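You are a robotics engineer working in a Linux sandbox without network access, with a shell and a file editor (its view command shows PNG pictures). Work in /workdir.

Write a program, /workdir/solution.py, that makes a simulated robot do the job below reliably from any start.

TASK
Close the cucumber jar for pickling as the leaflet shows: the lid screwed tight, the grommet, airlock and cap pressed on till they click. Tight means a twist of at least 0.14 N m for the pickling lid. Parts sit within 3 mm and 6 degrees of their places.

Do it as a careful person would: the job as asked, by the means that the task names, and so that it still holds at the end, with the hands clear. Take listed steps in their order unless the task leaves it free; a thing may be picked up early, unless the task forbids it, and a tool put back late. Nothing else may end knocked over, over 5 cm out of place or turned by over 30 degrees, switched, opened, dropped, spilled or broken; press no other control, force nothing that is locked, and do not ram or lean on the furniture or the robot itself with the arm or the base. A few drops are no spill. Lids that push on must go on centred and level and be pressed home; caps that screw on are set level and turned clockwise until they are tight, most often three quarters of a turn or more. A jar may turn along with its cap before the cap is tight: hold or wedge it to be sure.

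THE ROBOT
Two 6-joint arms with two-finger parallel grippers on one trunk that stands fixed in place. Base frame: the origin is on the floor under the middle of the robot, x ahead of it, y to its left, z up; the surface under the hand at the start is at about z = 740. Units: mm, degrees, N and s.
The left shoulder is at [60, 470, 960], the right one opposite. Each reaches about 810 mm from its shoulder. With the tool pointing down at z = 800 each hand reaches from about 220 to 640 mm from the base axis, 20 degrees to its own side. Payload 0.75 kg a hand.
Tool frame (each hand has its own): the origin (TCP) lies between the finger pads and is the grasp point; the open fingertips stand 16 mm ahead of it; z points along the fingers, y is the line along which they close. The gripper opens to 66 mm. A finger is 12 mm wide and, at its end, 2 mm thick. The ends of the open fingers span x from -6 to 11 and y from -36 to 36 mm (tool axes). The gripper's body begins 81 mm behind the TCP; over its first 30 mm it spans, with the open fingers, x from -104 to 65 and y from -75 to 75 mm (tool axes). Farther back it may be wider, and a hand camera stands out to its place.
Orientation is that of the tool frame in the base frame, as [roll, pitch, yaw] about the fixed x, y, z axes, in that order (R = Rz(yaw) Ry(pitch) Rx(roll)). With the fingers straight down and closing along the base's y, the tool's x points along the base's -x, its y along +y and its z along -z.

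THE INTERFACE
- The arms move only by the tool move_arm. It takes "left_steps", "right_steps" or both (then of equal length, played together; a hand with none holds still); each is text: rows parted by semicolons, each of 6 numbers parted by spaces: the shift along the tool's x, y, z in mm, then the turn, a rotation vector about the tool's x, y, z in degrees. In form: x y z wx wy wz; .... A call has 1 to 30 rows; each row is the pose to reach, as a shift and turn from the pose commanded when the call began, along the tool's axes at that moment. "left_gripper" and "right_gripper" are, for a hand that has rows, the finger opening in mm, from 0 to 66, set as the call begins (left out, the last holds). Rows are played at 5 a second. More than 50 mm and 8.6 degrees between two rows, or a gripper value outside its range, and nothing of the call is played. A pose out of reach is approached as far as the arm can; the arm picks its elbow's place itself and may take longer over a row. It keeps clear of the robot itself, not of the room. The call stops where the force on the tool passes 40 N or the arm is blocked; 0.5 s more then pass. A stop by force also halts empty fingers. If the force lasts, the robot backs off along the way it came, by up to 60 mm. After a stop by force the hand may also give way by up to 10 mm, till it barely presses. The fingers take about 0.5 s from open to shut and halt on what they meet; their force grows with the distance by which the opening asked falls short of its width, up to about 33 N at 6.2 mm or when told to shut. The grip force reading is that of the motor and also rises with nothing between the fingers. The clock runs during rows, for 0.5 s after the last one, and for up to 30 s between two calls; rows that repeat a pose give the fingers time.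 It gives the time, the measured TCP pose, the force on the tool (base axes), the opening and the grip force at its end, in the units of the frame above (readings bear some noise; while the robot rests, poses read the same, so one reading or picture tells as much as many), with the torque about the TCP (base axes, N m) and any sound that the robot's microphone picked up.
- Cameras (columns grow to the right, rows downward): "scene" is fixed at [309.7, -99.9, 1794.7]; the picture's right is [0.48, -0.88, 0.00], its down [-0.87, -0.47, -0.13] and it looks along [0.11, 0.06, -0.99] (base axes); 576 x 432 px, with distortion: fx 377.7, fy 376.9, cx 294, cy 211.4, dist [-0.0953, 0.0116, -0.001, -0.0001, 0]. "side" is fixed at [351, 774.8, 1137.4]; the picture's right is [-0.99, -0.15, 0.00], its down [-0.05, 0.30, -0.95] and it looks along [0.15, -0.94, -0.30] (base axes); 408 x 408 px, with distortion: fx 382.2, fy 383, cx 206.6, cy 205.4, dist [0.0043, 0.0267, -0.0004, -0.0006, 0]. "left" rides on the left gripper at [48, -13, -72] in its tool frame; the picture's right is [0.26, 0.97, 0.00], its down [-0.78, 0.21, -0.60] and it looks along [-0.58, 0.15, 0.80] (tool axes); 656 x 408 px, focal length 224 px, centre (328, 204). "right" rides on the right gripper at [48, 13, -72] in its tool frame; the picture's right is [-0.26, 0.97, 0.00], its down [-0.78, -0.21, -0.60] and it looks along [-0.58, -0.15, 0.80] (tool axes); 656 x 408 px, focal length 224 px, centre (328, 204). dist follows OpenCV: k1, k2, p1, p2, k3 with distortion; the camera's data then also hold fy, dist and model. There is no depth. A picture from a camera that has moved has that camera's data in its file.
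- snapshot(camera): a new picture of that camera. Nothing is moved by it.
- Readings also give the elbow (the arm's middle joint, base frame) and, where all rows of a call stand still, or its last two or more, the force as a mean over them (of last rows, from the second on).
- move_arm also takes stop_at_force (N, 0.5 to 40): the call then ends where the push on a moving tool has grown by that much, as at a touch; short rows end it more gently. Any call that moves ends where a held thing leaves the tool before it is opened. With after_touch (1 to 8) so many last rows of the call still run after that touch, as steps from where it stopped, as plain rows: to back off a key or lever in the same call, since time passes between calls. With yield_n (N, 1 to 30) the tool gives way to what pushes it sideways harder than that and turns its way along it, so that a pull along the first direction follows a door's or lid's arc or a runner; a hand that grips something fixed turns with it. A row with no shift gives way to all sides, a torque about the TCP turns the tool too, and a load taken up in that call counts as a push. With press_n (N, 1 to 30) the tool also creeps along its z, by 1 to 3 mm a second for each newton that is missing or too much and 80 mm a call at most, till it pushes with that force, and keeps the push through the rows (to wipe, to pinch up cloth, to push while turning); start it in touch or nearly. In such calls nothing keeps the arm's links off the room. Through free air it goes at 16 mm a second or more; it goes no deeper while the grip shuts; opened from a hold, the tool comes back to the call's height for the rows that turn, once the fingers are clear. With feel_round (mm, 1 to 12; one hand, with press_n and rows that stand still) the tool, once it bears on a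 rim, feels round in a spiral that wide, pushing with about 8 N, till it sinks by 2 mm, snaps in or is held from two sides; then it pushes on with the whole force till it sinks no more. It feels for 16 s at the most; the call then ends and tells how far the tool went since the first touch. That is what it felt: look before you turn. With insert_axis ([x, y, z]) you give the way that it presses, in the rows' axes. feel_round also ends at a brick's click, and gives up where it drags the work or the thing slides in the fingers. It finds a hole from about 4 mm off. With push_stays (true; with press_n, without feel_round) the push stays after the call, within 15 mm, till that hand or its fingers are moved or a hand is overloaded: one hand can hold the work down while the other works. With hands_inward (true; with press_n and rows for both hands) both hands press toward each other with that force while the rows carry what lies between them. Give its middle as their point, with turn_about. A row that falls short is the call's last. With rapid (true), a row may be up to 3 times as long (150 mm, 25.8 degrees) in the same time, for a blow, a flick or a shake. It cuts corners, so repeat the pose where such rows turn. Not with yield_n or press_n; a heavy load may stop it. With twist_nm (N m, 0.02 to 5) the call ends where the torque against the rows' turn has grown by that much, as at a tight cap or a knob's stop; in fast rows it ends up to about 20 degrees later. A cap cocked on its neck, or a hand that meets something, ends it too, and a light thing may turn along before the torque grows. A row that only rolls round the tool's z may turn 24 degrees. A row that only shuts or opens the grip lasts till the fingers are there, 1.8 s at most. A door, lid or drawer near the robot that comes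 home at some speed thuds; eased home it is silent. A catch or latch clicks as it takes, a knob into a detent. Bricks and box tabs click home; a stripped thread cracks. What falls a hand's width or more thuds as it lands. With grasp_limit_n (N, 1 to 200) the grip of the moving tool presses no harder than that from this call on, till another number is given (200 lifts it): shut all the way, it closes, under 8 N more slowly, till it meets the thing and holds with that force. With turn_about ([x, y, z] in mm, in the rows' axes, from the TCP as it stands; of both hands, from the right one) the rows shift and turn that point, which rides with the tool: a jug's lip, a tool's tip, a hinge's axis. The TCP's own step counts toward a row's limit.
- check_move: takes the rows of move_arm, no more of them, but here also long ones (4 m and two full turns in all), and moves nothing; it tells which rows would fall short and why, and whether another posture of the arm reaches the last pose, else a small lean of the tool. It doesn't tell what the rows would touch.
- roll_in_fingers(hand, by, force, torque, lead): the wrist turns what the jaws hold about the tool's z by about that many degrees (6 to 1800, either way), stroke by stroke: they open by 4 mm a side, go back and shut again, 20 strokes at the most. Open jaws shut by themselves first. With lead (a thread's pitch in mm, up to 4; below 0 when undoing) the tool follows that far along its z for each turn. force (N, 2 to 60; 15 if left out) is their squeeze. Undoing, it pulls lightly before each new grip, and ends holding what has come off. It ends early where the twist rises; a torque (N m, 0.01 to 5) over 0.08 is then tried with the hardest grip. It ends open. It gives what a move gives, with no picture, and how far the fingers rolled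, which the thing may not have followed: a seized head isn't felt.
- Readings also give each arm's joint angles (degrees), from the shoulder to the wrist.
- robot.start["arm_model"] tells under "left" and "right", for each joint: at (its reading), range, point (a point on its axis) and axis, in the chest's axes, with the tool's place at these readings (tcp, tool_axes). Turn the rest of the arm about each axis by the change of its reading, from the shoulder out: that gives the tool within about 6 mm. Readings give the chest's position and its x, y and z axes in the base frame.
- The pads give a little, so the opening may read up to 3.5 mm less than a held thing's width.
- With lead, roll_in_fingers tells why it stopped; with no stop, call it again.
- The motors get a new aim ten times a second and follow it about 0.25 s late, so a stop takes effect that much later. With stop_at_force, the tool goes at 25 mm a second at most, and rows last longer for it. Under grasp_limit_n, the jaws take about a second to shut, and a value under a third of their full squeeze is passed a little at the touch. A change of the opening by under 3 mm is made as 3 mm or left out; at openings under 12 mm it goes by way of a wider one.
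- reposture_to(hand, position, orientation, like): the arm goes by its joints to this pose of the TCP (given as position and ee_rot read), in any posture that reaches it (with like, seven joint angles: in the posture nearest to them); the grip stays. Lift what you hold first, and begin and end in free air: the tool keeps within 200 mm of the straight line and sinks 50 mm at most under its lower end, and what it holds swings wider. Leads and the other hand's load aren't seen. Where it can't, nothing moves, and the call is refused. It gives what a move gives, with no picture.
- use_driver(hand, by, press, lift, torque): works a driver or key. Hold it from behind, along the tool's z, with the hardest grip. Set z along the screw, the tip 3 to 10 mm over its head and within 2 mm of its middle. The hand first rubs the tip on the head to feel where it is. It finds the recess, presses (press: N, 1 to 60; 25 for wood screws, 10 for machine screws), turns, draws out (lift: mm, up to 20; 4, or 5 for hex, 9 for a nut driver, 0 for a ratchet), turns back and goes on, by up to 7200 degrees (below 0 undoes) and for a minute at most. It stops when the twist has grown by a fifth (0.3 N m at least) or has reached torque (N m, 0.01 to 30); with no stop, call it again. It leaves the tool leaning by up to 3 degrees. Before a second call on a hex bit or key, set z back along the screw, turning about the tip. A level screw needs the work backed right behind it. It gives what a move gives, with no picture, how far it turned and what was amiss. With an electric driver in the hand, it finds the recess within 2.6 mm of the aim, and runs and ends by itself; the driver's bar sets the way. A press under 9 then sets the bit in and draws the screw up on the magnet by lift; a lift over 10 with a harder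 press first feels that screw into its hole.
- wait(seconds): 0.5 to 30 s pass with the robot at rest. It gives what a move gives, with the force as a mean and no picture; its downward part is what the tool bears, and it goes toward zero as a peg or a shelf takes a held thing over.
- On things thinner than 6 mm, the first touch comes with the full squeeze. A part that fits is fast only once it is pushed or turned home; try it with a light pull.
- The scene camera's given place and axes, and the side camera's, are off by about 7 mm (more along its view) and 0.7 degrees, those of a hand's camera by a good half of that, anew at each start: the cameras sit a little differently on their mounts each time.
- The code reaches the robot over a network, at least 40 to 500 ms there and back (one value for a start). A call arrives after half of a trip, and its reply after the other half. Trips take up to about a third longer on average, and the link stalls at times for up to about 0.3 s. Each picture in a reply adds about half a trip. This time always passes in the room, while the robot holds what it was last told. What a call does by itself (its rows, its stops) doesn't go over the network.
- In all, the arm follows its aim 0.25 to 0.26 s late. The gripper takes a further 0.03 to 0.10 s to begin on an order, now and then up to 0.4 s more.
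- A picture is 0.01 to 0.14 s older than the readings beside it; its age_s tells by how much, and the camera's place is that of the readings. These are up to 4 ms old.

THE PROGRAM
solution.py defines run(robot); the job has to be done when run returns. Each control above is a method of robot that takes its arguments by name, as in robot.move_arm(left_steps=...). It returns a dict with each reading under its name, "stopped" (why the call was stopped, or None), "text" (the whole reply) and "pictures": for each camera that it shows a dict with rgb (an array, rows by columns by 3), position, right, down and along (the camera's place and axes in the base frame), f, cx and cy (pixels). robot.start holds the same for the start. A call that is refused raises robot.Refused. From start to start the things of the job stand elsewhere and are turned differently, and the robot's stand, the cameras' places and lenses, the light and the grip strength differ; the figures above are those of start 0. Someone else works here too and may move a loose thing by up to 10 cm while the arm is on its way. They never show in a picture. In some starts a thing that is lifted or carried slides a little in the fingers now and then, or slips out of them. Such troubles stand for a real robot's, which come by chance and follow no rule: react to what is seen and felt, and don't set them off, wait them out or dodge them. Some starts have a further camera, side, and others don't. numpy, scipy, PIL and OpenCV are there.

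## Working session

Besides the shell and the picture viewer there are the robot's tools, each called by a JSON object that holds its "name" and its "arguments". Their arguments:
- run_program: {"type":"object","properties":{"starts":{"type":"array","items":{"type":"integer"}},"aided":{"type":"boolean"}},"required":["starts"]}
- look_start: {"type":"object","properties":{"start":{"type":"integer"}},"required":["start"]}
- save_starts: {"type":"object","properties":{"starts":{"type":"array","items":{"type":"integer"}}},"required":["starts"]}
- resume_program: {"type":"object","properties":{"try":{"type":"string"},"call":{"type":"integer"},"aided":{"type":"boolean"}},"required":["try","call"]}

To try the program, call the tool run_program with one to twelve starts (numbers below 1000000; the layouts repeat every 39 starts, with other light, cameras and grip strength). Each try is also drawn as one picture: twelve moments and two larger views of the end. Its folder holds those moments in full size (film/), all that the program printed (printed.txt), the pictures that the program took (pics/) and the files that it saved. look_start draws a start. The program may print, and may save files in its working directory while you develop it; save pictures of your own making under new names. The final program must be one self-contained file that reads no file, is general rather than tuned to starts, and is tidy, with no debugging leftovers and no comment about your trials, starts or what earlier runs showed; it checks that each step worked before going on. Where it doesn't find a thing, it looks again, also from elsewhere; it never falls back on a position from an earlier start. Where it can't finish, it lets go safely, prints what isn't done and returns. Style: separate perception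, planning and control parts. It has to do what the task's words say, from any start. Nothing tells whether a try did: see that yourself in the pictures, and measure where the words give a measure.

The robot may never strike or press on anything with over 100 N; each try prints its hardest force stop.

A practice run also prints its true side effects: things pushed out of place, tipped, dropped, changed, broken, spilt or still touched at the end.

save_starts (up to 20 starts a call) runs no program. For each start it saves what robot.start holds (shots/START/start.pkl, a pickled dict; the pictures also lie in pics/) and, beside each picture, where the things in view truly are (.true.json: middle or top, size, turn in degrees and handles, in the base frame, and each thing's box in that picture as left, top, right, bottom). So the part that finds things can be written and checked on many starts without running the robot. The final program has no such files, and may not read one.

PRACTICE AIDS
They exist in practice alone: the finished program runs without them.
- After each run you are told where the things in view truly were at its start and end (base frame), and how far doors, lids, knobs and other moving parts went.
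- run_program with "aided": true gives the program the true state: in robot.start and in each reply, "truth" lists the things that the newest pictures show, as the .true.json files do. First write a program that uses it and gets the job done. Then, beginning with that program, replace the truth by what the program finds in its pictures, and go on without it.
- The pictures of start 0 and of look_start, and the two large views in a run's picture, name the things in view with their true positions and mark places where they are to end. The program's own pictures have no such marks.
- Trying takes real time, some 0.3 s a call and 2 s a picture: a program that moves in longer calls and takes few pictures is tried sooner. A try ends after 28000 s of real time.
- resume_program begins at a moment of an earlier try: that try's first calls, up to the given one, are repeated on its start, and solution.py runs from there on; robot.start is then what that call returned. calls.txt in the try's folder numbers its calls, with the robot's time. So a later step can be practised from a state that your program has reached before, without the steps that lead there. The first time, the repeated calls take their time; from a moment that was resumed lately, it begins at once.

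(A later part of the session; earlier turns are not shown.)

```bash
cd /workdir; ls runs/057_start259/ ; ls runs/057_start259/pics | grep png | tail -80 | tr '\n' ' '
```

```text
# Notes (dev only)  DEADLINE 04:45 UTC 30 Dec
Leaflet: 1 jar, 2 press (stem up), 3 weight, 4 lid screw, 5 grommet (head up), 6 airlock (stem down; lies on table, block has hole), 7 float, 8 cap.
shots/0..38 = saved starts (all 39 layouts). dev/summ.py lists layouts (long output). dev/base0.py = probe lib (fk/ik ok to 0.5mm). dev/mont.py montage of sNNN.pkl.
move_arm gives no pictures. Out-of-reach rows reset the commanded pose. Program cwd = runs/NNN_startK.
Run-time truth (aided) has no boxes, only centre/yaw/tilt. Other worker can move the jar too (start 37). Airlock rolls easily; truth yaw is perpendicular to its axis.
Joints = springs with stiction: rest error q1 +-0.3deg, q2 +-0.9 (bias +0.35), q3 +-0.6, wrist +-0.3. Slow creep. Readings 0.1mm/0.1deg.
runs/005_start0 (close-ups, sNNN.pkl), runs/006_start{0,10,37} (random poses, calibration data).
dev/vis0.py (edge fitter prototype; writes poses.pk true cam poses), dev/ba.py, dev/kin2.py. FINDING: true pose = fk(q+offsets)+base shift; offsets sd q1 .7,q2/q3 .3,wrist 2.2deg; base shift sd 5mm; cam offset sd 3mm, cam rot .3deg, f .4%; no backlash; fits to ~1mm/0.2deg. pixel centre = (cx-.5,cy-.5).
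Dims by BA: lid R46.4 skirt z17.2 knob R20.5 top 35.5 hole 8.1; weight R34 z13.3 knob R14.7 top 33.7 hole 7.3; press R36 t3 stem 6.7 chamfer z36 ->R5 top 38.5; grommet head R12.9 z8.5-16.3 hole 5.3; float R11.3 h41; cap R19.5 h11.6
Design: self-calibrate by BA on parts; general (tilt,azimuth) grasp planner with collision model + table relay between arms; don't move the jar; press via joint-space dq=K^-1 J^T F; airlock: pick tilted, insert directly tilted.
runs/008_start0: s0-4 finger openings 66,50,34,18,0; s5-9 side views lid,weight,grommet,press,airlock; s10-19 gripper; s20-22 jar; s23 airlock. Stiffness Nm/rad ~ q1 86,q2 265,q3 120-150,q5 100 (dev/stiff.py). Plain Cartesian push gives 40-100% lateral force. Wrist singular near tilt 45 at table height (use |q4|<=90 branch).
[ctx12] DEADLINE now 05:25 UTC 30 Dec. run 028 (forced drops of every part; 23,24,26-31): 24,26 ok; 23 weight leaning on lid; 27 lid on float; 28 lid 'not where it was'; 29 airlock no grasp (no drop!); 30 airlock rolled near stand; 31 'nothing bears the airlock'
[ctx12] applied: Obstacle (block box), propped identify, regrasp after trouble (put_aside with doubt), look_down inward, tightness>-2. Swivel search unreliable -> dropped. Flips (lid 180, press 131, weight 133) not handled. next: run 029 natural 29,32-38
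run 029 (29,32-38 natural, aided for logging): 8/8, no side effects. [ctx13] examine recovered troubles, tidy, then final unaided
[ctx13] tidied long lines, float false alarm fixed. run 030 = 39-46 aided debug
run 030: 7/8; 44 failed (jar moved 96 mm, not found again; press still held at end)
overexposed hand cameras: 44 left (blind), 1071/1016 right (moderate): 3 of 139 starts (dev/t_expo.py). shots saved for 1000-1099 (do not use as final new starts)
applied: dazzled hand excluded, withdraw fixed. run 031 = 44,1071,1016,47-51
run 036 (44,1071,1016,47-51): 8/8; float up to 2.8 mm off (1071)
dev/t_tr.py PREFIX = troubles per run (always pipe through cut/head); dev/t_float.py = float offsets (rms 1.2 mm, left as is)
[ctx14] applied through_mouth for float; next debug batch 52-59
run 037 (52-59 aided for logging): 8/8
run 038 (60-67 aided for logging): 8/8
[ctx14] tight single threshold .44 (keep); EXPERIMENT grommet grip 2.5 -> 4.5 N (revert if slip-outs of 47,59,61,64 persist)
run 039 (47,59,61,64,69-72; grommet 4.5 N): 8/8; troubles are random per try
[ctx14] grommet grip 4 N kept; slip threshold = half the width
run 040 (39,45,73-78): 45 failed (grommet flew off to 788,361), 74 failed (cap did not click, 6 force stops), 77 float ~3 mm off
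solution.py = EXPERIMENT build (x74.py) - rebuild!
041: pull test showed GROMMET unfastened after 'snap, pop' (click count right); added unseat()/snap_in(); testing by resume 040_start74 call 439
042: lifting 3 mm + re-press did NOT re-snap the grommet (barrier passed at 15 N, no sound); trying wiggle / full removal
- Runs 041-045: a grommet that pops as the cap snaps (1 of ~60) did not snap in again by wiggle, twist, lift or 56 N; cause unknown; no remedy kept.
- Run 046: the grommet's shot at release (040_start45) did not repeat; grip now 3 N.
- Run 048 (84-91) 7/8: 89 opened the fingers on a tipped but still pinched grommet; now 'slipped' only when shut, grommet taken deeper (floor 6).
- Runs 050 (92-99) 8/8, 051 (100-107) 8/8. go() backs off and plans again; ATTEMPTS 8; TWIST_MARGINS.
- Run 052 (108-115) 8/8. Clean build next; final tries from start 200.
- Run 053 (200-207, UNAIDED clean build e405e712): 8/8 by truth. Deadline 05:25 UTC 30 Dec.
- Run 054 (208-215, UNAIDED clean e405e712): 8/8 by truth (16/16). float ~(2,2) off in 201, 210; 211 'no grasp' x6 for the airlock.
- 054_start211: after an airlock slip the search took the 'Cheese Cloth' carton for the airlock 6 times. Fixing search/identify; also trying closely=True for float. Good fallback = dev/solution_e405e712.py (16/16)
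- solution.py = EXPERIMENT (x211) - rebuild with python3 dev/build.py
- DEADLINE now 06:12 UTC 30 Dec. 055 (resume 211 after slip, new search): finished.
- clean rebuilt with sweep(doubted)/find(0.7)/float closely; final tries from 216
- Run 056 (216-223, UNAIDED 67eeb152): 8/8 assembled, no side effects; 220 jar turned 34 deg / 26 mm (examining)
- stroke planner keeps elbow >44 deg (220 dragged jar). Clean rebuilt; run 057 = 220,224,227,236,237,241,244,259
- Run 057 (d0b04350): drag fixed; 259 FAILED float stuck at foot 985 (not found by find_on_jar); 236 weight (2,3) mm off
calls.txt
film
film.png
pics
printed.txt
solution.py
511_left.png 513_left.png 516_right.png 519_right.png 521_right.png 523_right.png 525_right.png 527_scene.png 529_left.png 531_left.png 533_left.png 535_left.png 537_left.png 540_right.png 542_right.png 545_left.png 549_right.png 551_right.png 554_left.png 556_left.png 559_right.png 561_right.png 563_right.png 565_right.png 567_right.png 569_scene.png 571_left.png 573_left.png 575_left.png 577_left.png 579_left.png 582_right.png 584_right.png 587_left.png 591_right.png 593_right.png 596_left.png 598_left.png 601_right.png 603_right.png 605_right.png 607_right.png 609_right.png 611_scene.png 613_left.png 615_left.png 617_left.png 619_left.png 621_left.png 624_right.png 626_right.png 629_left.png 632_right.png 634_right.png 638_left.png 640_left.png 643_right.png 645_right.png 647_right.png 649_right.png 651_right.png 653_scene.png 655_left.png 657_left.png 659_left.png 661_left.png 663_left.png 666_right.png 668_right.png 671_left.png 674_right.png 676_right.png 680_left.png 682_left.png 685_right.png 687_right.png 689_right.png 691_right.png 693_right.png 695_scene.png 
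```

```bash
cd /workdir && ls runs/057_start259/pics | grep png | awk -F_ '$1>=370 && $1<=470' | tr '\n' ' '; python3 - <<'E'
from PIL import Image, ImageDraw
import glob
ns=[388,392,396,400,404,408,412,416,420,425,427,430,433,436,440,444,452,456,458,460]
fs={int(f.split('/')[-1][:3]):f for f in sorted(glob.glob('runs/057_start259/pics/*.png'))}
sel=[n for n in sorted(fs) if 380<=n<=462]
print(sel)
E
```

```text
384_left.png 388_right.png 392_right.png 394_right.png 396_right.png 399_right.png 401_right.png 406_right.png 416_right.png 420_right.png 425_right.png 427_right.png 430_right.png 444_right.png 452_right.png 456_right.png 458_right.png 460_right.png 462_right.png 464_right.png 466_right.png 468_right.png [384, 388, 392, 394, 396, 399, 401, 406, 416, 420, 425, 427, 430, 444, 452, 456, 458, 460, 462]
```

```bash
cd /workdir && python3 - <<'E'
from PIL import Image, ImageDraw
import glob
fs={int(f.split('/')[-1][:3]):f for f in sorted(glob.glob('runs/057_start259/pics/*.png'))}
def mont(ns,out,cols=3):
    W,H=656,408
    im=Image.new('RGB',(W*cols,H*((len(ns)+cols-1)//cols)))
    for i,n in enumerate(ns):
        a=Image.open(fs[n]).convert('RGB'); ImageDraw.Draw(a).text((5,5),str(n),fill=(255,0,0)); im.paste(a,(W*(i%cols),H*(i//cols)))
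    im.save(out)
mont([384,388,392,394,396,399,401,406,416],'v/259_a.png')
mont([420,425,427,430,444,452,456,458,460],'v/259_b.png')
E
```

```text
(no output)
```

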